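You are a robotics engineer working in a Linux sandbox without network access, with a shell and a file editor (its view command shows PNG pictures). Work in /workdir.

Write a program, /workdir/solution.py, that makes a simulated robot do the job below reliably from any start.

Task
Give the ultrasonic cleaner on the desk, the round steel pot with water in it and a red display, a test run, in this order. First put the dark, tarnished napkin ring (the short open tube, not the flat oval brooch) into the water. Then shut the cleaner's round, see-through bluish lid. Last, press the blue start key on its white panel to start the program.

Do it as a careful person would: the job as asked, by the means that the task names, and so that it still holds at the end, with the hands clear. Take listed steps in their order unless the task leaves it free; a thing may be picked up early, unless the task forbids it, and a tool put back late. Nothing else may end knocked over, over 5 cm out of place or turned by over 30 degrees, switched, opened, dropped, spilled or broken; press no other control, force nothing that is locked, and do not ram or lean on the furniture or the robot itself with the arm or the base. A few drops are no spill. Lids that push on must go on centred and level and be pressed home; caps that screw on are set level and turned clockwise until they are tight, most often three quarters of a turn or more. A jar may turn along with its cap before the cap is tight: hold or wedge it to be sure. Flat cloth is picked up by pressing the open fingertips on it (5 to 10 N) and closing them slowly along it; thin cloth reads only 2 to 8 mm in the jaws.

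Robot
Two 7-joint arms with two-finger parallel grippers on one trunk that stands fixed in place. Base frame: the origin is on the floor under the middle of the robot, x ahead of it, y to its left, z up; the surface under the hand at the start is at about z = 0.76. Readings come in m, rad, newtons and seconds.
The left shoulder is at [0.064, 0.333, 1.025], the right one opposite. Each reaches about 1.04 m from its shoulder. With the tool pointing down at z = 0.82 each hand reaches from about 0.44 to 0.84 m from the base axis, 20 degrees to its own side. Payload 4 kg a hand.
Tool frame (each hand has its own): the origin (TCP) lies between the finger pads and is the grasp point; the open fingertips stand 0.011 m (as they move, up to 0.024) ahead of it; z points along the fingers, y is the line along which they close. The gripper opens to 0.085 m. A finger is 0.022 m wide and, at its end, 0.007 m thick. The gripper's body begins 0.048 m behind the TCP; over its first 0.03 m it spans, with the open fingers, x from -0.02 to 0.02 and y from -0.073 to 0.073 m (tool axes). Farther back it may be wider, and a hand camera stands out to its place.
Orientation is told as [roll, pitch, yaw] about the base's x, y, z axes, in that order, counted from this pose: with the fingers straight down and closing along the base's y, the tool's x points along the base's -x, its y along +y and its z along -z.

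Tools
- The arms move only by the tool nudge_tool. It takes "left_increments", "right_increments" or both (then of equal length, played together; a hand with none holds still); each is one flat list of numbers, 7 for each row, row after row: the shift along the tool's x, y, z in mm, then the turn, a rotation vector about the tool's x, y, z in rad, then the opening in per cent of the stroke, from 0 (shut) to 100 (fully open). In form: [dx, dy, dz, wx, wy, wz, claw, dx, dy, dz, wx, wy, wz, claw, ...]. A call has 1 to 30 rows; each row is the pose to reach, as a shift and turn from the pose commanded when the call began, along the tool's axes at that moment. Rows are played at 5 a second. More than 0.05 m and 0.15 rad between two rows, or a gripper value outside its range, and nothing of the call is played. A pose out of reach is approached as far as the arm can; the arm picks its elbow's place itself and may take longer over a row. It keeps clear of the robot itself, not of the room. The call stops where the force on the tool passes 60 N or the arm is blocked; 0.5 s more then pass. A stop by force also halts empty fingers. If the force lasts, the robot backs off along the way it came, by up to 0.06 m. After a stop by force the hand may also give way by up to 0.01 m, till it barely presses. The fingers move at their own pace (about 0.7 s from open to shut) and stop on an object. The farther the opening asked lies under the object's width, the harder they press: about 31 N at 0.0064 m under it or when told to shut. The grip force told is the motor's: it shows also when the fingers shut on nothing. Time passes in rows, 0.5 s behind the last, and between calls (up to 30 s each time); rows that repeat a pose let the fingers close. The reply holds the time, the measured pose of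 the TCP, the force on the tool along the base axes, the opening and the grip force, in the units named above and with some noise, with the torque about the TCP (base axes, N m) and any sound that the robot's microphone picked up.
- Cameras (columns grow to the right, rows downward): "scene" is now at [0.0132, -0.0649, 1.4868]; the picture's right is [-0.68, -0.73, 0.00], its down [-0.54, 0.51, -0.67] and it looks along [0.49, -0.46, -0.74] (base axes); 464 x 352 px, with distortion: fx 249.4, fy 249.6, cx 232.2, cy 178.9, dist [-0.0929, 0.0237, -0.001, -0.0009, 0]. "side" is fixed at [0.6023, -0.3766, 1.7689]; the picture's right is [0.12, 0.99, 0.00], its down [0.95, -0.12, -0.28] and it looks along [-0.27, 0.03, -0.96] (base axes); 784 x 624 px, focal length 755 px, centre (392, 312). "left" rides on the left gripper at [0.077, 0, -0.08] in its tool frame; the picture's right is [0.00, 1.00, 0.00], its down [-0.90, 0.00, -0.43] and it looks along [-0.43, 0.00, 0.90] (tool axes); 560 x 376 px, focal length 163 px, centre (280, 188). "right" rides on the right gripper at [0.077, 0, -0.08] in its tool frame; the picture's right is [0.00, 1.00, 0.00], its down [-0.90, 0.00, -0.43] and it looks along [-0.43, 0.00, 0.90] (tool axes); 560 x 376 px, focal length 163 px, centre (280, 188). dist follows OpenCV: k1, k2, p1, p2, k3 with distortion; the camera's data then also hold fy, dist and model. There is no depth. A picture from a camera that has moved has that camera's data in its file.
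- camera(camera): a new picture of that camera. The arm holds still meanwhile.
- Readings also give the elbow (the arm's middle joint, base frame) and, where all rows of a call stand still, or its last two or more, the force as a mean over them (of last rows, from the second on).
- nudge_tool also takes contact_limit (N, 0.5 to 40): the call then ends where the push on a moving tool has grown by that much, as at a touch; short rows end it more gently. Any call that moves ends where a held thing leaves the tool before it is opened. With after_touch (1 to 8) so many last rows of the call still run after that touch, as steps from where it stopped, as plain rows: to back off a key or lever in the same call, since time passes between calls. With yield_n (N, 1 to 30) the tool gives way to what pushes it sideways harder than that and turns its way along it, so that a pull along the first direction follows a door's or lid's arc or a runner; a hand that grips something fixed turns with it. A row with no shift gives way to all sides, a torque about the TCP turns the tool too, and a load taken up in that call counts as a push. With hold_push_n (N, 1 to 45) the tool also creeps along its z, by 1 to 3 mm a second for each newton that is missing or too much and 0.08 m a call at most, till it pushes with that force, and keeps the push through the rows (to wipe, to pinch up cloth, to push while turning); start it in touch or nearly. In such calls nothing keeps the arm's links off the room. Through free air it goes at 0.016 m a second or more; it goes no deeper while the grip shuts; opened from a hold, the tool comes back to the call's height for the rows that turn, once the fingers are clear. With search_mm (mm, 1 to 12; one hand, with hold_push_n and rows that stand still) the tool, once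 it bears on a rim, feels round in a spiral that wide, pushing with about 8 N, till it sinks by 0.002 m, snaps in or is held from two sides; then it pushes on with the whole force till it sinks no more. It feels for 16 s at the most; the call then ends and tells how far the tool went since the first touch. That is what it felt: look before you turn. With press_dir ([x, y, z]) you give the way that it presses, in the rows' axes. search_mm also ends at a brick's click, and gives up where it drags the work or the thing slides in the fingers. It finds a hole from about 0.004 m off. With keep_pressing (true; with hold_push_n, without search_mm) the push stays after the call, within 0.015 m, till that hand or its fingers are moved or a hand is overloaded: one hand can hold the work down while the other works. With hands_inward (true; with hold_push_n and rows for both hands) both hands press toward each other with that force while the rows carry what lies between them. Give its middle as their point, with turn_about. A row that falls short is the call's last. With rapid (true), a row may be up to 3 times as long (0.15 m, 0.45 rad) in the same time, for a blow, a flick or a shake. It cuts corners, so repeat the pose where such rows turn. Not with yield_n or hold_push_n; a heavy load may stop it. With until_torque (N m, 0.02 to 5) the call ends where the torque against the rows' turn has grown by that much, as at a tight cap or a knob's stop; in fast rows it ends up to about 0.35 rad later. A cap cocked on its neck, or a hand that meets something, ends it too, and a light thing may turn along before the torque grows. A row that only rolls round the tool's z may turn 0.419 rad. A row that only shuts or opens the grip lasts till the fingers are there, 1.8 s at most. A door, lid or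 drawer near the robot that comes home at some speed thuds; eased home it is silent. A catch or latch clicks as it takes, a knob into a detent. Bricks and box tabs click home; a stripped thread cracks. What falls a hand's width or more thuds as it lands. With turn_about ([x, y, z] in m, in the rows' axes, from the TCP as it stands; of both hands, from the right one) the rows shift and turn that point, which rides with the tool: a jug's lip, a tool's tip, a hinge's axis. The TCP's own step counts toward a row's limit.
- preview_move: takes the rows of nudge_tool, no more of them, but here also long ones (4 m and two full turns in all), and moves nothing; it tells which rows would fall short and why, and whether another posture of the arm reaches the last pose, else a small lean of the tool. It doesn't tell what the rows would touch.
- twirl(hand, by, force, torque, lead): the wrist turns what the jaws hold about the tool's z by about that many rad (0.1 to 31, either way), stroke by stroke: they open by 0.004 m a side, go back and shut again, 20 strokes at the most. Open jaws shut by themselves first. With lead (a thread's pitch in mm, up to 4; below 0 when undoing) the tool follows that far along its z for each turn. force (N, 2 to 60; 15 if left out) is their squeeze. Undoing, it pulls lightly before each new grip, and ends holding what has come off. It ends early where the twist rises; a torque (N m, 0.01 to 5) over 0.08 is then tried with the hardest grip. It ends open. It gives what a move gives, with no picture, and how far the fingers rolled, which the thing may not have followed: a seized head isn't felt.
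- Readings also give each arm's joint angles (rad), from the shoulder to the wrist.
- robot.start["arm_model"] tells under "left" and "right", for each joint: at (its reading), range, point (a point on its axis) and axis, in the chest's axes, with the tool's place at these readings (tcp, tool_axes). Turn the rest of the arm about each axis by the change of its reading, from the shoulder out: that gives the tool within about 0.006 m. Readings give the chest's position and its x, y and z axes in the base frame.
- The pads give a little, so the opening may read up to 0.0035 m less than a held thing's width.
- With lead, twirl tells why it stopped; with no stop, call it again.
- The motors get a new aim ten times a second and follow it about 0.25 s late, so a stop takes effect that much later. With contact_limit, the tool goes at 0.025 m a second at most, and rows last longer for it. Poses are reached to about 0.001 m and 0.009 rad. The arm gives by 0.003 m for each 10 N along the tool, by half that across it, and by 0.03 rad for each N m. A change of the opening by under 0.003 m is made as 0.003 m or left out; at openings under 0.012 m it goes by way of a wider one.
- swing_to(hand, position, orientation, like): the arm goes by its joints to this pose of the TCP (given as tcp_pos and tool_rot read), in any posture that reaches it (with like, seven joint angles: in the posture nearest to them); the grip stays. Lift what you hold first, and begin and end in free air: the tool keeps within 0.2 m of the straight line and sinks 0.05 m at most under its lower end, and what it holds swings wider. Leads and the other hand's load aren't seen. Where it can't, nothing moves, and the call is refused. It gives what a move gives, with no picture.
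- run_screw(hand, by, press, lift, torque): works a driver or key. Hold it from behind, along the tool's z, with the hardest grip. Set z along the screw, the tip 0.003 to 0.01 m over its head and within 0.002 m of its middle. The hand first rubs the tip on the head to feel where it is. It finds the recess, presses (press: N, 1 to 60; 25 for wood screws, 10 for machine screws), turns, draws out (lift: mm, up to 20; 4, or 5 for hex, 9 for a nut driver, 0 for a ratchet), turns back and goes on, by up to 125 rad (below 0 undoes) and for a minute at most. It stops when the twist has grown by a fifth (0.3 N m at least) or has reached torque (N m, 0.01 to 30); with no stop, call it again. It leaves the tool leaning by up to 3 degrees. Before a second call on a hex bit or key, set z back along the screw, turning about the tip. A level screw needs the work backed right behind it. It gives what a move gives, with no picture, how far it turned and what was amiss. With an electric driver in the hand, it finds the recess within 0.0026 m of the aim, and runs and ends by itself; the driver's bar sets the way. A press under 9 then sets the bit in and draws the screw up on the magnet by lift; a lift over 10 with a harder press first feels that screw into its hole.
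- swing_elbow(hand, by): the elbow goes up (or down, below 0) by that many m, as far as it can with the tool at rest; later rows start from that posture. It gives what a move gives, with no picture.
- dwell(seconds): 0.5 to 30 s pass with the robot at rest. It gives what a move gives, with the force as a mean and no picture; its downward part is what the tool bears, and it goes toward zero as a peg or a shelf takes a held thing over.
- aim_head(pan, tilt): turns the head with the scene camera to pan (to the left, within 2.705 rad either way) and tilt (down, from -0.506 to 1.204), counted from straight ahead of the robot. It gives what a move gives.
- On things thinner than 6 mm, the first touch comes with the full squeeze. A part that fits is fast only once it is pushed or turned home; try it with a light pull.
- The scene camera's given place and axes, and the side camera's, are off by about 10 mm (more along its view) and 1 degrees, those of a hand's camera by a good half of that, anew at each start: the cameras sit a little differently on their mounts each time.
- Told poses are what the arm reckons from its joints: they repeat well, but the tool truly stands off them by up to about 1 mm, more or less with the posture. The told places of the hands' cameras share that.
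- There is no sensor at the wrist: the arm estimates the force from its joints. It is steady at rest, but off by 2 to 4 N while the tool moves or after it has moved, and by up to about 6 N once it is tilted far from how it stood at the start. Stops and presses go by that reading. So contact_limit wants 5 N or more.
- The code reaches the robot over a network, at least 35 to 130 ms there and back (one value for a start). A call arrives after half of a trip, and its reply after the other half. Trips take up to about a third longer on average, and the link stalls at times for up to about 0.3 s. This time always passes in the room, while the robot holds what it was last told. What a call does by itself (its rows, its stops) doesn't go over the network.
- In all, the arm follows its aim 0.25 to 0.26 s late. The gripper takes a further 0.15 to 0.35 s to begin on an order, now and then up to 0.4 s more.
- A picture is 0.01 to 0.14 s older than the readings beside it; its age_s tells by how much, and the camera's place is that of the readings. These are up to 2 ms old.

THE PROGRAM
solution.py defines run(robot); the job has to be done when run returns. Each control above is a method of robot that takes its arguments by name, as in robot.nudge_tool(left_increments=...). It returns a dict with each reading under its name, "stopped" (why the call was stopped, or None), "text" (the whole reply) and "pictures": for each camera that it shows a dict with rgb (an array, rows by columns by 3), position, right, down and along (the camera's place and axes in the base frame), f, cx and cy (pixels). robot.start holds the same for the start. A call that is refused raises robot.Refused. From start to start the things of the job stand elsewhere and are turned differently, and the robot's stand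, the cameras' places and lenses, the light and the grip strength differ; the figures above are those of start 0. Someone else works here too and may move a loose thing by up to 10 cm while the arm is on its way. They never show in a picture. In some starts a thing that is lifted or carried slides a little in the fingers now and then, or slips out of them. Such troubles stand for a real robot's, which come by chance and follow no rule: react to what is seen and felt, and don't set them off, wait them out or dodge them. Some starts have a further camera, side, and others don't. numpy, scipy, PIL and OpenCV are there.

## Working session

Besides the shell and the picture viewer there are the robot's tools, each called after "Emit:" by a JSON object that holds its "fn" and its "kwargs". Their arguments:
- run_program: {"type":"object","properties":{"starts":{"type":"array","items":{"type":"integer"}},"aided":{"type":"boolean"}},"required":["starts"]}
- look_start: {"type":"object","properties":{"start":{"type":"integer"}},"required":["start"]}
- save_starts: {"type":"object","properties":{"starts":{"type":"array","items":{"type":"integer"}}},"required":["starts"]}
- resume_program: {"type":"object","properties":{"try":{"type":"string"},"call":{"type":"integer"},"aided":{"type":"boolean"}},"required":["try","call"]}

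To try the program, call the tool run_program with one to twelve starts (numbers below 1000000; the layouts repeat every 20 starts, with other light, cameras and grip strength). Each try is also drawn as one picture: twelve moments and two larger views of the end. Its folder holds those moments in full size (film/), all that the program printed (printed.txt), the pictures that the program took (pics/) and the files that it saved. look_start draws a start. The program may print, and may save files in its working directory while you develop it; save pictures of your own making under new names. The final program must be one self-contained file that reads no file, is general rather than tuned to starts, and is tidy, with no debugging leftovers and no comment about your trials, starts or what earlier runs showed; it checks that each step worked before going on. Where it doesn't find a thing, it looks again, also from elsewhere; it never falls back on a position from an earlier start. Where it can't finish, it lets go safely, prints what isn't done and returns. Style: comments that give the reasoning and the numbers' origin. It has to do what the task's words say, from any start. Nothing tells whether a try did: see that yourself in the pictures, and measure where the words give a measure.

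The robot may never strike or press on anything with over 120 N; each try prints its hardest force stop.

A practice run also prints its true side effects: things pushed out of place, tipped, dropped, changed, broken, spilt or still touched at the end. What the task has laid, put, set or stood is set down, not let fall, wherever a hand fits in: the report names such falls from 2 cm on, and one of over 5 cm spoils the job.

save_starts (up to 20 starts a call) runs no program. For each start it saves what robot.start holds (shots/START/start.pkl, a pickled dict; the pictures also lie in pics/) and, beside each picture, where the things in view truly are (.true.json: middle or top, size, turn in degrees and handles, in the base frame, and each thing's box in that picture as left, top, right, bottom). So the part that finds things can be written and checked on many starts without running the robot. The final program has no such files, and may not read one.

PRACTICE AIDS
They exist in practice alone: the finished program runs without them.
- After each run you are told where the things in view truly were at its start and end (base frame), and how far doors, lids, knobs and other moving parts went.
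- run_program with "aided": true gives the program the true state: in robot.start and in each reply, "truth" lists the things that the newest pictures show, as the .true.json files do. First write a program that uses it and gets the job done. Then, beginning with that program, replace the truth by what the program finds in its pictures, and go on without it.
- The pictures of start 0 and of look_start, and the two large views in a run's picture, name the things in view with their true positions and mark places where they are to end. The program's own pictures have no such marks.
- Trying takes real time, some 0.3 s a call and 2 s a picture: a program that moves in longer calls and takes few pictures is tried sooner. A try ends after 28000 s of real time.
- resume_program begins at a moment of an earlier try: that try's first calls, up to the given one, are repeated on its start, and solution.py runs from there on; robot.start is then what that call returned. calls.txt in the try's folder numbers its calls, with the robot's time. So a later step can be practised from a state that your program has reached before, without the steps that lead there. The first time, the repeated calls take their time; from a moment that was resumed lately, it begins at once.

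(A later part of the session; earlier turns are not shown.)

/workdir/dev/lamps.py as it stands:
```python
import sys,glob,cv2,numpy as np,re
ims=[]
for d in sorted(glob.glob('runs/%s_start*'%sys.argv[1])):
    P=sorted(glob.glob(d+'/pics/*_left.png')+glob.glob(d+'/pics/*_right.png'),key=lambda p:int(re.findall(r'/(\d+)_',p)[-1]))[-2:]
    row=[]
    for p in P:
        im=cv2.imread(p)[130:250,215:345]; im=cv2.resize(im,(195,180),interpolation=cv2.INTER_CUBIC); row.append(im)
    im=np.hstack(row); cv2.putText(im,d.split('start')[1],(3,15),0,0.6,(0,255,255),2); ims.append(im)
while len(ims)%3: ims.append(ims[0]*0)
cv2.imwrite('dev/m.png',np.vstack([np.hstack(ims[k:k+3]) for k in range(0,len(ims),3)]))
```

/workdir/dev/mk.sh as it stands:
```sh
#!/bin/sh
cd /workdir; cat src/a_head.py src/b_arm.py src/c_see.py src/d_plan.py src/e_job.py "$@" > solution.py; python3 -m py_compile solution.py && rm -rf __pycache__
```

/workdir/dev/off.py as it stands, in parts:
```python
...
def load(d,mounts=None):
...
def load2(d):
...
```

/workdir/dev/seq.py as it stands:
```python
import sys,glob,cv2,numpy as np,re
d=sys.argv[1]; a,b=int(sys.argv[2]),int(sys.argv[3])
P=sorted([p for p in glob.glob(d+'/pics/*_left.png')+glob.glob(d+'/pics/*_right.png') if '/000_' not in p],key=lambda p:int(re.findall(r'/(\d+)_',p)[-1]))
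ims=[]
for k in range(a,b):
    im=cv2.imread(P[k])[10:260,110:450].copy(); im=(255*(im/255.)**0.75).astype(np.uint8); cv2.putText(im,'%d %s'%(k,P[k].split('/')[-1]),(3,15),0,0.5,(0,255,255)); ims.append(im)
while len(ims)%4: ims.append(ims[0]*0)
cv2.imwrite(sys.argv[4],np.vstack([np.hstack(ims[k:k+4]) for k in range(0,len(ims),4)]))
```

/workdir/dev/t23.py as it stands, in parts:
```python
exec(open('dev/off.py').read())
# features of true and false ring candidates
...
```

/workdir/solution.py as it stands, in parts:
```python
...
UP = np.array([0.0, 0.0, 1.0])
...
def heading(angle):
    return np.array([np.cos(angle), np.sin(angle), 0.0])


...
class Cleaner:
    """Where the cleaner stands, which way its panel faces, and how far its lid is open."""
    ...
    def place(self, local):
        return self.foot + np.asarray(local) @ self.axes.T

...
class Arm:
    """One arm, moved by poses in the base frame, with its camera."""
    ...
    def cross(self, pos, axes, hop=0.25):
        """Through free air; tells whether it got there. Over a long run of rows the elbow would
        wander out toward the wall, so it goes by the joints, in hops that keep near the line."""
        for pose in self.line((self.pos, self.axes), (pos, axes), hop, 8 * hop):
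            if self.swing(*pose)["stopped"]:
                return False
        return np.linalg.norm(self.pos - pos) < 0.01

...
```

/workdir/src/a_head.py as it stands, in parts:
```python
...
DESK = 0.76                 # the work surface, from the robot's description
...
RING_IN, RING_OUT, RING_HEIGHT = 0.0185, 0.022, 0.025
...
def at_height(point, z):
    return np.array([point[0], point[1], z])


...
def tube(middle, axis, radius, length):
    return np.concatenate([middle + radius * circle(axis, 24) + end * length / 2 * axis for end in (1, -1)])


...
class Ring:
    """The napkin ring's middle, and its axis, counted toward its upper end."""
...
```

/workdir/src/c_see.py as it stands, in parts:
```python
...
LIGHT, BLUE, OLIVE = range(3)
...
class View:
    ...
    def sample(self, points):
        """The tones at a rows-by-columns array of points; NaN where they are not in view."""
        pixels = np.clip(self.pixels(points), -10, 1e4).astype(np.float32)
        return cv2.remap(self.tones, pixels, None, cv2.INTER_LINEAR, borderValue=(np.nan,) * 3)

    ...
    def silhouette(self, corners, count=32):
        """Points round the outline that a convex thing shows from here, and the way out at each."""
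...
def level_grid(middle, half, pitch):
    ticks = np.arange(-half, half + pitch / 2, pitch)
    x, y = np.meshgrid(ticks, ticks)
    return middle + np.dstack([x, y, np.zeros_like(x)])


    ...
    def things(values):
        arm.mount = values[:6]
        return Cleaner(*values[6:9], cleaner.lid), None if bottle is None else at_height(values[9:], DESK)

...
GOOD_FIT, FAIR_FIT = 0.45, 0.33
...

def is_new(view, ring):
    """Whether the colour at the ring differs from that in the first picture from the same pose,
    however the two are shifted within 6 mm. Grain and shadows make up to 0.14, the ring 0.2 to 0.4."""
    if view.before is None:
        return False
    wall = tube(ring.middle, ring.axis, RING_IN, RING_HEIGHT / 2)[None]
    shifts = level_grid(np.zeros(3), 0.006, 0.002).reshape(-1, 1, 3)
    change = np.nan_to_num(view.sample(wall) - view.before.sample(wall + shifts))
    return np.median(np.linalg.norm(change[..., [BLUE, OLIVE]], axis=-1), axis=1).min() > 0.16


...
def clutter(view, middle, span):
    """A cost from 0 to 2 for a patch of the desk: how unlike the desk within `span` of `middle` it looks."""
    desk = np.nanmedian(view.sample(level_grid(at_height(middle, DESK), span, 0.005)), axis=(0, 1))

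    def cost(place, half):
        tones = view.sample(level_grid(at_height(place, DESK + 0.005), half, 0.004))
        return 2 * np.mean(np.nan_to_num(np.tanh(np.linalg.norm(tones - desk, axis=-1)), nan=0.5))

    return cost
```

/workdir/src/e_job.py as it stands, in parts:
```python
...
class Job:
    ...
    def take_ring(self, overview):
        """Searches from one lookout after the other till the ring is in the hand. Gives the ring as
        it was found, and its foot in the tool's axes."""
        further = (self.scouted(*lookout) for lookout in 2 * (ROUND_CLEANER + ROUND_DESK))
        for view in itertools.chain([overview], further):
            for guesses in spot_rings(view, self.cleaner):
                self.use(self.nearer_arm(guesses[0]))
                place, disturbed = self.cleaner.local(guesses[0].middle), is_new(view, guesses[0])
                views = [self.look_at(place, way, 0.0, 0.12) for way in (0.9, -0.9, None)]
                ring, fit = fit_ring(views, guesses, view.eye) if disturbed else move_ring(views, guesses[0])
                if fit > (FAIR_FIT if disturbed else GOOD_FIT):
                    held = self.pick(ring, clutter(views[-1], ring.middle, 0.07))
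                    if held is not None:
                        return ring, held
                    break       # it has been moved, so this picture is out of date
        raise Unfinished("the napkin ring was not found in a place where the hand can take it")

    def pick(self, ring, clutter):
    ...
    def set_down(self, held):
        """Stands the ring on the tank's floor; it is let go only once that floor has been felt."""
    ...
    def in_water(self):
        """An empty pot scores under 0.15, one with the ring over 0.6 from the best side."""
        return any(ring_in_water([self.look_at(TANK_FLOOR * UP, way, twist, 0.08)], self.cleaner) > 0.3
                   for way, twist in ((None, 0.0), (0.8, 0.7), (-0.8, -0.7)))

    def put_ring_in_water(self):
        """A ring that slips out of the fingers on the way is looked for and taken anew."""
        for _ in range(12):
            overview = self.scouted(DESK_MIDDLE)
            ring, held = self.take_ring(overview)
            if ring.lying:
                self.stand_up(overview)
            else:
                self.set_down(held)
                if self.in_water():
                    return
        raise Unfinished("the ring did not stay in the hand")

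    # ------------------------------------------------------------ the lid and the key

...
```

```bash
cd /workdir && cat > dev/t24.py <<'E'
import pickle,numpy as np
np.set_printoptions(precision=2,suppress=True,linewidth=200)
R=pickle.load(open('dev/t23.pkl','rb'))
def tray(r): return np.linalg.norm(r[6]-[0.147,-0.26])<0.06
groups={'true up':[r for r in R if r[2] and not r[4] and (r[3]<30 or r[3]>150)],'true lying':[r for r in R if r[2] and r[4] and 60<r[3]<120],
 'tray up':[r for r in R if not r[2] and not r[4] and tray(r)],'tray lying':[r for r in R if not r[2] and r[4] and tray(r)],'other':[r for r in R if not r[2] and not tray(r)]}
for n,G in groups.items():
    X=np.array([[r[5],*r[7][0],*r[7][1],*r[7][2]] for r in G]); print(n,len(G),' fit | in-out L B O | in-desk L B O | spread L B O')
    print(np.nanpercentile(X,[0,5,50,95,100],axis=0))
E
python3 dev/t24.py
```

```text
true up 52  fit | in-out L B O | in-desk L B O | spread L B O
[[ 0.32 -1.08 -0.32 -0.21 -1.22 -0.32 -0.16  0.76  0.17  0.04]
 [ 0.37 -1.03 -0.27 -0.15 -1.19 -0.27 -0.08  1.02  0.21  0.06]
 [ 0.62 -0.76  0.16  0.13 -0.94  0.13  0.12  1.45  0.28  0.2 ]
 [ 0.73 -0.02  0.22  0.19 -0.49  0.23  0.19  1.75  0.43  0.29]
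 [ 0.86  0.05  0.23  0.2  -0.41  0.24  0.2   1.84  0.61  0.31]]
true lying 18  fit | in-out L B O | in-desk L B O | spread L B O
[[ 0.35 -0.86 -0.54 -0.07 -0.55 -0.51 -0.06  0.51  0.14  0.05]
 [ 0.38 -0.6  -0.53 -0.07 -0.49 -0.5  -0.05  0.54  0.15  0.05]
 [ 0.52 -0.   -0.39  0.13 -0.15 -0.28  0.11  1.01  0.27  0.08]
 [ 0.68  0.3   0.12  0.25  0.05  0.07  0.24  1.33  0.32  0.12]
 [ 0.73  0.36  0.12  0.26  0.13  0.08  0.26  1.41  0.38  0.13]]
tray up 32  fit | in-out L B O | in-desk L B O | spread L B O
[[ 0.3  -0.13 -1.04 -0.35 -0.17 -0.99 -0.12  0.6   0.23  0.11]
 [ 0.31 -0.02 -0.98 -0.33 -0.03 -0.98 -0.11  0.68  0.38  0.12]
 [ 0.36  0.11 -0.49 -0.11  0.12 -0.62 -0.03  0.83  0.75  0.16]
 [ 0.44  0.44 -0.15  0.1   0.39 -0.08  0.14  1.11  1.6   0.36]
 [ 0.46  0.47 -0.15  0.12  0.42 -0.06  0.16  1.34  1.75  0.4 ]]
tray lying 73  fit | in-out L B O | in-desk L B O | spread L B O
[[ 0.31 -0.18 -1.09 -0.31 -0.12 -1.13 -0.2   0.44  0.31  0.07]
 [ 0.32 -0.07 -0.83 -0.24 -0.09 -0.95 -0.17  0.52  0.4   0.11]
 [ 0.58  0.17 -0.64 -0.14  0.22 -0.77 -0.1   0.69  0.7   0.17]
 [ 0.73  0.31 -0.25 -0.    0.41 -0.13  0.07  0.88  1.    0.24]
 [ 0.76  0.5  -0.04  0.02  0.47 -0.09  0.14  0.98  1.11  0.3 ]]
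other 44  fit | in-out L B O | in-desk L B O | spread L B O
[[ 0.3  -1.13 -0.82 -0.1  -1.09 -0.73 -0.11  0.17  0.21  0.07]
 [ 0.31 -1.02 -0.7  -0.06 -1.04 -0.7  -0.09  0.19  0.21  0.07]
 [ 0.34 -0.44 -0.33 -0.02 -0.73 -0.34 -0.05  0.72  0.31  0.1 ]
 [ 0.41 -0.14 -0.18  0.   -0.4  -0.17 -0.02  1.02  0.62  0.16]
 [ 0.42  0.04 -0.01  0.01  0.02 -0.07 -0.    1.1   1.13  0.94]]
```

```bash
cd /workdir && cat >> dev/t24.py <<'E'
print()
for n,G in groups.items():
    print(n)
    if n.startswith('true'): G=sorted(G,key=lambda r:-r[7][2][1])[:6]
    else: G=sorted([r for r in G if r[5]>(0.4 if not r[4] else 0.33)],key=lambda r:r[7][2][1])[:12]
    for r in G: print('  ',r[0],r[1],'fit %.2f'%r[5],'spreadB %.2f'%r[7][2][1],'L %.2f B %.2f O %.2f'%tuple(r[7][1]),(1e3*r[6]).round(0))
E
python3 dev/t24.py | tail -52
```

```text
 [ 0.58  0.17 -0.64 -0.14  0.22 -0.77 -0.1   0.69  0.7   0.17]
 [ 0.73  0.31 -0.25 -0.    0.41 -0.13  0.07  0.88  1.    0.24]
 [ 0.76  0.5  -0.04  0.02  0.47 -0.09  0.14  0.98  1.11  0.3 ]]
other 44  fit | in-out L B O | in-desk L B O | spread L B O
[[ 0.3  -1.13 -0.82 -0.1  -1.09 -0.73 -0.11  0.17  0.21  0.07]
 [ 0.31 -1.02 -0.7  -0.06 -1.04 -0.7  -0.09  0.19  0.21  0.07]
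 [ 0.34 -0.44 -0.33 -0.02 -0.73 -0.34 -0.05  0.72  0.31  0.1 ]
 [ 0.41 -0.14 -0.18  0.   -0.4  -0.17 -0.02  1.02  0.62  0.16]
 [ 0.42  0.04 -0.01  0.01  0.02 -0.07 -0.    1.1   1.13  0.94]]

true up
   runs/017_start36 29 fit 0.86 spreadB 0.61 L -1.13 B -0.29 O -0.00 [ 165. -344.]
   runs/017_start36 25 fit 0.74 spreadB 0.48 L -0.70 B -0.23 O -0.09 [ 166. -343.]
   runs/017_start36 34 fit 0.77 spreadB 0.43 L -0.67 B -0.22 O -0.08 [ 167. -344.]
   runs/019_start9 19 fit 0.51 spreadB 0.43 L -0.41 B -0.16 O 0.04 [ 132. -262.]
   runs/019_start10 92 fit 0.32 spreadB 0.42 L -0.53 B 0.16 O 0.12 [-147.  -21.]
   runs/018_start20 38 fit 0.56 spreadB 0.42 L -0.59 B -0.08 O -0.03 [ 145. -256.]
true lying
   runs/017_start20 48 fit 0.51 spreadB 0.38 L -0.24 B -0.42 O -0.03 [ 325. -484.]
   runs/017_start20 56 fit 0.52 spreadB 0.30 L -0.15 B -0.21 O 0.21 [-17.  -1.]
   runs/019_start16 39 fit 0.61 spreadB 0.30 L -0.48 B -0.44 O 0.06 [  -8. -351.]
   runs/019_start36 25 fit 0.61 spreadB 0.29 L -0.55 B -0.51 O -0.05 [ 209. -572.]
   runs/019_start36 34 fit 0.73 spreadB 0.28 L -0.41 B -0.50 O -0.06 [ 209. -572.]
   runs/018_start7 48 fit 0.42 spreadB 0.28 L -0.14 B 0.08 O 0.21 [ 123. -191.]
tray up
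   runs/017_start20 24 fit 0.43 spreadB 0.71 L 0.14 B -0.81 O -0.01 [ 149. -286.]
   runs/017_start20 44 fit 0.41 spreadB 0.74 L 0.12 B -0.74 O 0.00 [ 149. -286.]
   runs/012_start19 57 fit 0.44 spreadB 0.81 L -0.02 B -0.71 O -0.04 [ 147. -282.]
   runs/012_start19 49 fit 0.44 spreadB 0.87 L 0.08 B -0.74 O -0.04 [ 147. -280.]
   runs/019_start36 29 fit 0.46 spreadB 0.88 L 0.02 B -0.46 O 0.03 [ 147. -282.]
   runs/012_start19 83 fit 0.45 spreadB 0.89 L 0.04 B -0.73 O -0.03 [ 147. -280.]
   runs/012_start19 31 fit 0.42 spreadB 1.53 L -0.17 B -0.11 O 0.07 [ 147. -227.]
tray lying
   runs/017_start36 38 fit 0.46 spreadB 0.37 L 0.31 B -0.67 O -0.09 [ 153. -296.]
   runs/017_start36 25 fit 0.49 spreadB 0.42 L 0.30 B -0.66 O -0.10 [ 153. -296.]
   runs/017_start36 34 fit 0.51 spreadB 0.42 L 0.27 B -0.65 O -0.10 [ 153. -296.]
   runs/015_start37 28 fit 0.46 spreadB 0.44 L 0.33 B -0.51 O 0.04 [ 139. -261.]
   runs/017_start20 48 fit 0.48 spreadB 0.45 L 0.21 B -0.65 O -0.20 [ 156. -300.]
   runs/015_start37 49 fit 0.44 spreadB 0.49 L 0.44 B -0.23 O 0.09 [ 147. -263.]
   runs/019_start36 38 fit 0.47 spreadB 0.49 L 0.33 B -0.79 O -0.20 [ 152. -305.]
   runs/015_start37 41 fit 0.44 spreadB 0.52 L 0.45 B -0.22 O 0.11 [ 148. -263.]
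   runs/018_start7 35 fit 0.61 spreadB 0.53 L 0.23 B -0.77 O -0.14 [ 152. -297.]
   runs/018_start20 33 fit 0.72 spreadB 0.54 L 0.24 B -0.63 O -0.11 [ 153. -296.]
   runs/012_start19 38 fit 0.51 spreadB 0.56 L 0.39 B -1.13 O -0.06 [ 151. -291.]
   runs/015_start22 40 fit 0.48 spreadB 0.57 L 0.32 B -0.70 O -0.17 [ 153. -302.]
other
   runs/017_start20 61 fit 0.40 spreadB 0.26 L -0.59 B -0.29 O -0.04 [-169. -296.]
   runs/018_start20 11 fit 0.41 spreadB 0.27 L -0.52 B -0.34 O -0.03 [-168. -295.]
   runs/018_start7 35 fit 0.41 spreadB 0.28 L -0.46 B -0.17 O -0.07 [-174. -291.]
   runs/012_start7 24 fit 0.42 spreadB 0.28 L -0.49 B -0.28 O -0.05 [-172. -288.]
   runs/018_start20 28 fit 0.42 spreadB 0.28 L -0.51 B -0.24 O -0.04 [-172. -294.]
   runs/015_start20 11 fit 0.40 spreadB 0.34 L -0.54 B -0.37 O -0.02 [-167. -292.]
```

```bash
cd /workdir && cat >> dev/t24.py <<'E'
print()
for n,G in groups.items():
    s=np.sort([r[7][1][0]+r[7][2][1] for r in G if r[2] or r[5]>(0.38 if not r[4] else 0.33)]); print(n,s[:8],s[-8:])
E
python3 dev/t24.py | tail -5
```

```text
true up [-0.93 -0.92 -0.91 -0.9  -0.88 -0.88 -0.88 -0.83] [-0.19 -0.19 -0.17 -0.17 -0.16 -0.15 -0.11  0.02]
true lying [-0.26 -0.2  -0.18 -0.13  0.05  0.06  0.08  0.08] [0.13 0.16 0.18 0.23 0.27 0.27 0.27 0.31]
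tray up [0.65 0.79 0.85 0.86 0.9  0.93 0.94 1.06] [0.79 0.85 0.86 0.9  0.93 0.94 1.06 1.37]
tray lying [0.66 0.68 0.7  0.7  0.72 0.75 0.76 0.76] [1.08 1.1  1.11 1.12 1.14 1.14 1.19 1.33]
other [-0.33 -0.25 -0.23 -0.22 -0.21 -0.21 -0.21 -0.2 ] [-0.21 -0.21 -0.21 -0.2  -0.19 -0.19 -0.18 -0.14]
```

```bash
cd /workdir && python3 - <<'E'
p='src/c_see.py'; s=open(p).read()
old='''def is_new(view, ring):'''
new='''def desk_tones(view, middle, span):
    return np.nanmedian(view.sample(level_grid(at_height(middle, DESK), span, 0.005)), axis=(0, 1))


def is_tarnished(views, ring):
    """Whether what is there is dark and of one colour. Its lightness over the desk's and its spread
    of blue add up to 0.3 at most for the ring, and to 0.65 or more for light or coloured things."""
    shares = np.array([0.3, 0.5, 0.7, 0.9])[:, None, None]
    tones = []
    for view in views:
        outline, _ = view.silhouette(tube(ring.middle, ring.axis, RING_OUT, RING_HEIGHT))
        tones.append(view.sample(ring.middle + shares * (outline - ring.middle)) - desk_tones(view, ring.middle, 0.15))
    low, median, high = np.nanpercentile(tones, (10, 50, 90), axis=(0, 1, 2))
    return median[LIGHT] + high[BLUE] - low[BLUE] < 0.5


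def is_new(view, ring):'''
assert s.count(old)==1; s=s.replace(old,new)
old='''    desk = np.nanmedian(view.sample(level_grid(at_height(middle, DESK), span, 0.005)), axis=(0, 1))
'''
new='''    desk = desk_tones(view, middle, span)
'''
assert s.count(old)==1; s=s.replace(old,new)
open(p,'w').write(s)
E
cat > dev/t25.py <<'E'
exec(open('dev/off.py').read())
src=open('src/c_see.py').read(); a=src.index('def is_tarnished'); b=src.index('def is_new'); exec(src[a:b].replace(' < 0.5',''))
R=pickle.load(open('dev/t23.pkl','rb')); C={}
out={}
for r in R:
    if r[0] not in C: C={r[0]:load2(r[0])}
    tri=C[r[0]][r[1]:r[1]+3]; ring=Ring(r[8],r[9]); tray=np.linalg.norm(r[6]-[0.147,-0.26])<0.06
    if r[2] and (r[4]==(60<r[3]<120)): n='true'
    elif not r[2] and tray and r[5]>0.33: n='tray'
    else: continue
    out.setdefault(n+str(r[4]),[]).append(is_tarnished(tri,ring))
    out.setdefault('single '+n+str(r[4]),[]).extend(is_tarnished([v],ring) for v in tri)
for n,s in sorted(out.items()): s=np.sort(s); print(n,len(s),s[:6].round(2),s[-6:].round(2))
E
python3 dev/t25.py
```

```text
single trayFalse 60 [0.34 0.57 0.61 0.7  0.73 0.75] [1.27 1.37 1.44 2.1  2.11 2.25]
single trayTrue 198 [0.1  0.45 0.57 0.6  0.6  0.62] [1.38 1.39 1.4  1.46 1.5  1.51]
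single trueFalse 165 [-1.07 -1.05 -1.04 -1.04 -1.02 -0.97] [-0.1  -0.08 -0.05 -0.    0.03  0.05]
single trueTrue 54 [-0.99 -0.24 -0.24 -0.24 -0.23 -0.23] [0.33 0.35 0.39 0.46 0.47 0.48]
trayFalse 20 [0.49 0.81 0.83 0.83 0.85 0.87] [0.98 1.18 1.18 1.18 1.38 2.2 ]
trayTrue 66 [0.68 0.7  0.7  0.71 0.72 0.78] [1.16 1.18 1.21 1.25 1.25 1.26]
trueFalse 55 [-0.96 -0.86 -0.86 -0.85 -0.85 -0.82] [-0.09 -0.09 -0.08 -0.07 -0.03  0.  ]
trueTrue 18 [-0.25 -0.24 -0.23 -0.12  0.01  0.02] [0.3  0.31 0.31 0.36 0.42 0.45]
```

```bash
cd /workdir && python3 - <<'E'
p='src/c_see.py'; s=open(p).read()
a=s.index('def is_tarnished'); b=s.index('def is_new')
s=s[:a]+'''def is_tarnished(views, ring):
    """Whether what is there is dark and of one colour. Its lightness over the desk's and its spread
    of blue add up to about 0.3 at most for the ring, and to 0.6 or more for light or coloured things."""
    shares = np.array([0.3, 0.5, 0.7, 0.9])[:, None, None]
    sums = []
    for view in views:
        outline, _ = view.silhouette(tube(ring.middle, ring.axis, RING_OUT, RING_HEIGHT))
        tones = view.sample(ring.middle + shares * (outline - ring.middle))
        if np.isfinite(tones).any():
            low, median, high = np.nanpercentile(tones, (10, 50, 90), axis=(0, 1))
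            sums.append(median[LIGHT] - desk_tones(view, ring.middle, 0.15)[LIGHT] + high[BLUE] - low[BLUE])
    return np.median(sums) < 0.5


'''+s[b:]
open(p,'w').write(s)
p='src/e_job.py'; s=open(p).read()
old='''                if fit > (FAIR_FIT if disturbed else GOOD_FIT):
'''
new='''                if fit > (FAIR_FIT if disturbed else GOOD_FIT) and is_tarnished(views, ring):
'''
assert s.count(old)==1; s=s.replace(old,new)
old='''                        return ring, held
                    break       # it has been moved, so this picture is out of date
'''
new='''                        return ring, held
                    print("The ring could not be taken where it was seen; looking again.")
                    break       # it may have been moved, so this picture is out of date
'''
assert s.count(old)==1; s=s.replace(old,new)
open(p,'w').write(s)
E
python3 dev/t25.py | grep -v single; grep -n "holding()" src/*.py
```

```text
trayFalse 20 [0.57 0.7  0.8  0.8  0.82 0.83] [0.96 1.07 1.12 1.16 1.37 2.11]
trayTrue 66 [0.67 0.7  0.7  0.72 0.73 0.73] [1.12 1.13 1.14 1.16 1.19 1.26]
trueFalse 55 [-0.95 -0.9  -0.83 -0.82 -0.82 -0.8 ] [-0.17 -0.14 -0.14 -0.14 -0.14  0.03]
trueTrue 18 [-0.24 -0.24 -0.18 -0.1   0.05  0.05] [0.21 0.21 0.24 0.28 0.29 0.31]
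src/e_job.py:154:        return arm.holding() and arm.cross(*end, hop=0.12) and arm.holding()
src/e_job.py:170:        if self.arm.holding():
src/e_job.py:194:            if not arm.holding():
```

```bash
cd /workdir && python3 - <<'E'
p='src/e_job.py'; s=open(p).read()
old='''                self.set_down(held)
                if self.in_water():
                    return
        raise'''
new='''                self.set_down(held)
            if self.arm.aimed_opening == 0:     # the jaws were not opened
                print("The ring has slipped out of the fingers.")
            if self.in_water():
                return
        raise'''
assert s.count(old)==1; s=s.replace(old,new)
open(p,'w').write(s)
E
dev/mk.sh; cat > dev/t26.py <<'E'
exec(open('solution.py').read())
class R: 
    start={h+k:v for h,y in (('left',0.1),('right',-0.4)) for k,v in (('_tcp_pos',[0.4,y,1.1]),('_tool_rot',[0,0,0]),('_gripper_width',0.085))}
arms=[Arm(R,h) for h in ('left','right')]
def ok(f,*a):
    try: return f(*a)
    except Unfinished: return None
for facing in (90,135,180,225):
    print('facing',facing,' (L/R = lid+key arm, then who can set down)')
    ys=np.arange(0.3,-0.65,-0.1)
    print('     ',' '.join('%5.1f'%y for y in ys))
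    for x in np.arange(0.35,0.96,0.075):
        row=[]
        for y in ys:
            c=Cleaner(x,y,np.radians(facing)); b=c.place([0.08,0.145,0]); 
            p=ok(plan_lid,arms,c); t='-'
            if p: t=p[0].hand[0].upper() if ok(plan_press,p[0],Cleaner(x,y,np.radians(facing),0.0),b) else '?'
            for a in arms: t+=a.hand[0] if ok(plan_set_down,a,np.array([0,0.019,0.032]),c,b) else '.'
            row.append('%5s'%t)
        print('%.2f '%x,' '.join(row),flush=True)
E
python3 dev/t26.py
```

```text
facing 90  (L/R = lid+key arm, then who can set down)
        0.3   0.2   0.1  -0.0  -0.1  -0.2  -0.3  -0.4  -0.5  -0.6
0.35    Llr   Llr   Llr   Rlr   Rlr   Rlr   Rlr   Rlr   Rlr   Rlr
0.42    Llr   Llr   Llr   Rlr   Rlr   Rlr   Rlr   Rlr   Rlr   Rlr
0.50    Llr   Llr   Llr   Rlr   Rlr   Rlr   Rlr   Rlr   Rlr   Rlr
0.57    Llr   Llr   Llr   Llr   Rlr   Rlr   Rlr   Rlr   Rlr   R.r
0.65    Llr   Llr   Llr   Llr   Rlr   Rlr   Rlr   Rlr   Rlr   R.r
0.73    Ll.   Llr   Llr   Llr   Rlr   Rlr   Rlr   Rlr   R.r   R.r
0.80    Ll.   Llr   Llr   Llr   -lr   Rlr   Rlr   Rlr   R.r   R.r
0.88    -l.   -l.   -lr   -lr   -lr   -lr   -.r   -.r   -.r   -.r
0.95    -l.   -l.   -lr   -lr   -.r   -.r   -.r   -.r   -.r   -.r
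facing 135  (L/R = lid+key arm, then who can set down)
        0.3   0.2   0.1  -0.0  -0.1  -0.2  -0.3  -0.4  -0.5  -0.6
0.35    Llr   Rlr   Rlr   Rlr   Rlr   Rlr   Rlr   -lr   -lr   -lr
0.42    Llr   Rlr   Rlr   Rlr   Rlr   Rlr   Rlr   Rlr   -lr   -lr
0.50    Llr   Rlr   Rlr   Rlr   Rlr   Rlr   Rlr   Rlr   -lr   -lr
0.57    Llr   Llr   Rlr   Rlr   Rlr   Rlr   Rlr   Rlr   -lr   -.r
0.65    Llr   Llr   Rlr   Rlr   Rlr   Rlr   Rlr   Rlr   -lr   -.r
0.73    -lr   -lr   Rlr   Rlr   Rlr   Rlr   Rlr   -lr   -.r   -.r
0.80    -lr   -lr   -lr   Rlr   Rlr   -lr   -lr   -lr   -.r   -.r
0.88    -lr   -lr   -lr   -lr   -lr   -lr   -lr   -.r   -.r   -.r
0.95    -l.   -lr   -lr   -lr   -lr   -lr   -.r   -.r   -.r   -.r
facing 180  (L/R = lid+key arm, then who can set down)
        0.3   0.2   0.1  -0.0  -0.1  -0.2  -0.3  -0.4  -0.5  -0.6
0.35    Rlr   Rlr   Llr   Rlr   Rlr   Llr   Llr   Llr   -lr   Rlr
0.42    Rlr   Rlr   Llr   Llr   Rlr   Llr   Llr   -lr   -lr   Rlr
0.50    -lr   Rlr   Rlr   Llr   Llr   Llr   -lr   -lr   -lr   Rlr
0.57    -lr   -lr   -lr   -lr   -lr   -lr   -lr   -lr   -lr   -.r
0.65    -lr   -lr   -lr   -lr   -lr   -lr   -lr   -lr   -lr   -.r
0.73    -lr   -lr   -lr   -lr   -lr   -lr   -lr   -lr   -.r   -.r
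0.80    -lr   -lr   -lr   -lr   -lr   -lr   -lr   -lr   -.r   -.r
0.88    -lr   -lr   -lr   -lr   -lr   -lr   -lr   -.r   -.r   -.r
0.95    -l.   -lr   -lr   -lr   -lr   -lr   -.r   -.r   -.r   -.r
facing 225  (L/R = lid+key arm, then who can set down)
        0.3   0.2   0.1  -0.0  -0.1  -0.2  -0.3  -0.4  -0.5  -0.6
0.35    Llr   Llr   Llr   Llr   Llr   Llr   Rlr   Rlr   R.r   Rlr
0.42    Llr   Llr   Llr   Llr   Llr   Llr   Rlr   Rlr   R.r   Rlr
0.50    Llr   Llr   Llr   Llr   Llr   Llr   Rlr   Rlr   Rlr   Rlr
0.57    Llr   Llr   Llr   Llr   Llr   Rlr   Rlr   Rlr   Rlr   R.r
Still running in the background as job /tmp/bash_jobs.1000/fd4aa930b800 (pid 5253).
```

```bash
cd /workdir && kill -- -$(cat /tmp/bash_jobs.1000/fd4aa930b800/pid); cat > dev/t27.py <<'E'
exec(open('solution.py').read())
class R: 
    start={h+k:v for h,y in (('left',0.1),('right',-0.4)) for k,v in (('_tcp_pos',[0.4,y,1.1]),('_tool_rot',[0,0,0]),('_gripper_width',0.085))}
arms=[Arm(R,h) for h in ('left','right')]
def ok(f,*a):
    try: return f(*a)
    except Unfinished: return None
known=[(0.731,-0.081),(0.731,-0.01),(0.696,-0.045),(0.767,-0.045),(0.696,-0.116),(0.46,-0.474)]
for facing,o in ((135,(0.696,-0.045)),(90,(0.46,-0.474))):
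    f=heading(np.radians(facing)); s=np.cross(UP,f)
    print('facing',facing,'rows: toward the wall, columns: along it')
    for i in range(-3,5):
        row=[]
        for j in range(-5,3) if facing==135 else range(-4,4):
            p=np.array([*o,0])-0.05*i*f+0.05*j*s
            r=ok(plan_lid,arms,Cleaner(p[0],p[1],np.radians(facing)))
            k='*' if any(np.hypot(p[0]-a,p[1]-b)<0.01 for a,b in known) else ' '
            row.append('%s(%.2f %5.2f) %4s'%(k,p[0],p[1],'%s%d'%(r[0].hand[0],abs(round(np.degrees(r[1])))) if r else '-'))
        print(' '.join(row),flush=True)
E
python3 dev/t27.py
```

```text
facing 135 rows: toward the wall, columns: along it
 (0.77  0.24)    -  (0.73  0.20)    -  (0.70  0.17)  r54  (0.66  0.13)  r27  (0.63  0.10)  r15  (0.59  0.06)   r6  (0.55  0.03)   r0  (0.52 -0.01)   r0
 (0.80  0.20)    -  (0.77  0.17)    -  (0.73  0.13)  r54  (0.70  0.10)  r27  (0.66  0.06)  r18  (0.63  0.03)   r9  (0.59 -0.01)   r0  (0.55 -0.04)   r0
 (0.84  0.17)    -  (0.80  0.13)    -  (0.77  0.10)    -  (0.73  0.06)  r30  (0.70  0.03)  r21  (0.66 -0.01)  r12  (0.63 -0.04)   r3  (0.59 -0.08)   r0
 (0.87  0.13)    -  (0.84  0.10)    -  (0.80  0.06)    -  (0.77  0.03)  r33 *(0.73 -0.01)  r24 *(0.70 -0.04)  r18  (0.66 -0.08)   r9  (0.63 -0.12)   r0
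 (0.91  0.10)    -  (0.87  0.06)    -  (0.84  0.03)    -  (0.80 -0.01)  r39 *(0.77 -0.04)  r30 *(0.73 -0.08)  r21 *(0.70 -0.12)  r15  (0.66 -0.15)   r6
 (0.94  0.06)    -  (0.91  0.03)    -  (0.87 -0.01)    -  (0.84 -0.05)    -  (0.80 -0.08)  r36  (0.77 -0.12)  r27  (0.73 -0.15)  r21  (0.70 -0.19)  r12
 (0.98  0.03)    -  (0.94 -0.01)    -  (0.91 -0.05)    -  (0.87 -0.08)    -  (0.84 -0.12)    -  (0.80 -0.15)  r36  (0.77 -0.19)  r27  (0.73 -0.22)  r21
 (1.01 -0.01)    -  (0.98 -0.05)    -  (0.94 -0.08)    -  (0.91 -0.12)    -  (0.87 -0.15)    -  (0.84 -0.19)    -  (0.80 -0.22)    -  (0.77 -0.26)    -
facing 90 rows: toward the wall, columns: along it
 (0.66 -0.32)   r0  (0.61 -0.32)   r0  (0.56 -0.32)   r0  (0.51 -0.32)   r0  (0.46 -0.32)   r0  (0.41 -0.32)   r0  (0.36 -0.32)   r0  (0.31 -0.32)   r0
 (0.66 -0.37)   r0  (0.61 -0.37)   r0  (0.56 -0.37)   r0  (0.51 -0.37)   r0  (0.46 -0.37)   r0  (0.41 -0.37)   r0  (0.36 -0.37)   r0  (0.31 -0.37)   r0
 (0.66 -0.42)   r0  (0.61 -0.42)   r0  (0.56 -0.42)   r0  (0.51 -0.42)   r0  (0.46 -0.42)   r0  (0.41 -0.42)   r0  (0.36 -0.42)   r0  (0.31 -0.42)   r0
 (0.66 -0.47)   r0  (0.61 -0.47)   r0  (0.56 -0.47)   r0  (0.51 -0.47)   r0 *(0.46 -0.47)   r0  (0.41 -0.47)   r0  (0.36 -0.47)   r0  (0.31 -0.47)   r0
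 (0.66 -0.52)   r3  (0.61 -0.52)   r0  (0.56 -0.52)   r0  (0.51 -0.52)   r0  (0.46 -0.52)   r0  (0.41 -0.52)   r0  (0.36 -0.52)   r0  (0.31 -0.52)   r0
 (0.66 -0.57)   r6  (0.61 -0.57)   r0  (0.56 -0.57)   r0  (0.51 -0.57)   r0  (0.46 -0.57)   r0  (0.41 -0.57)   r0  (0.36 -0.57)   r0  (0.31 -0.57)   r0
 (0.66 -0.62)  r12  (0.61 -0.62)   r3  (0.56 -0.62)   r0  (0.51 -0.62)   r0  (0.46 -0.62)   r0  (0.41 -0.62)   r0  (0.36 -0.62)   r0  (0.31 -0.62)   r0
 (0.66 -0.67)  r18  (0.61 -0.67)  r12  (0.56 -0.67)   r3  (0.51 -0.67)   r0  (0.46 -0.67)   r0  (0.41 -0.67)   r0  (0.36 -0.67)   r0  (0.31 -0.67)   r0bash: kill: (-5253) - No such process
```

```bash
cd /workdir && dev/mk.sh && awk 'length>120' solution.py; wc -l solution.py; cp solution.py dev/sol_v2.py
```

```text
1148 solution.py
```

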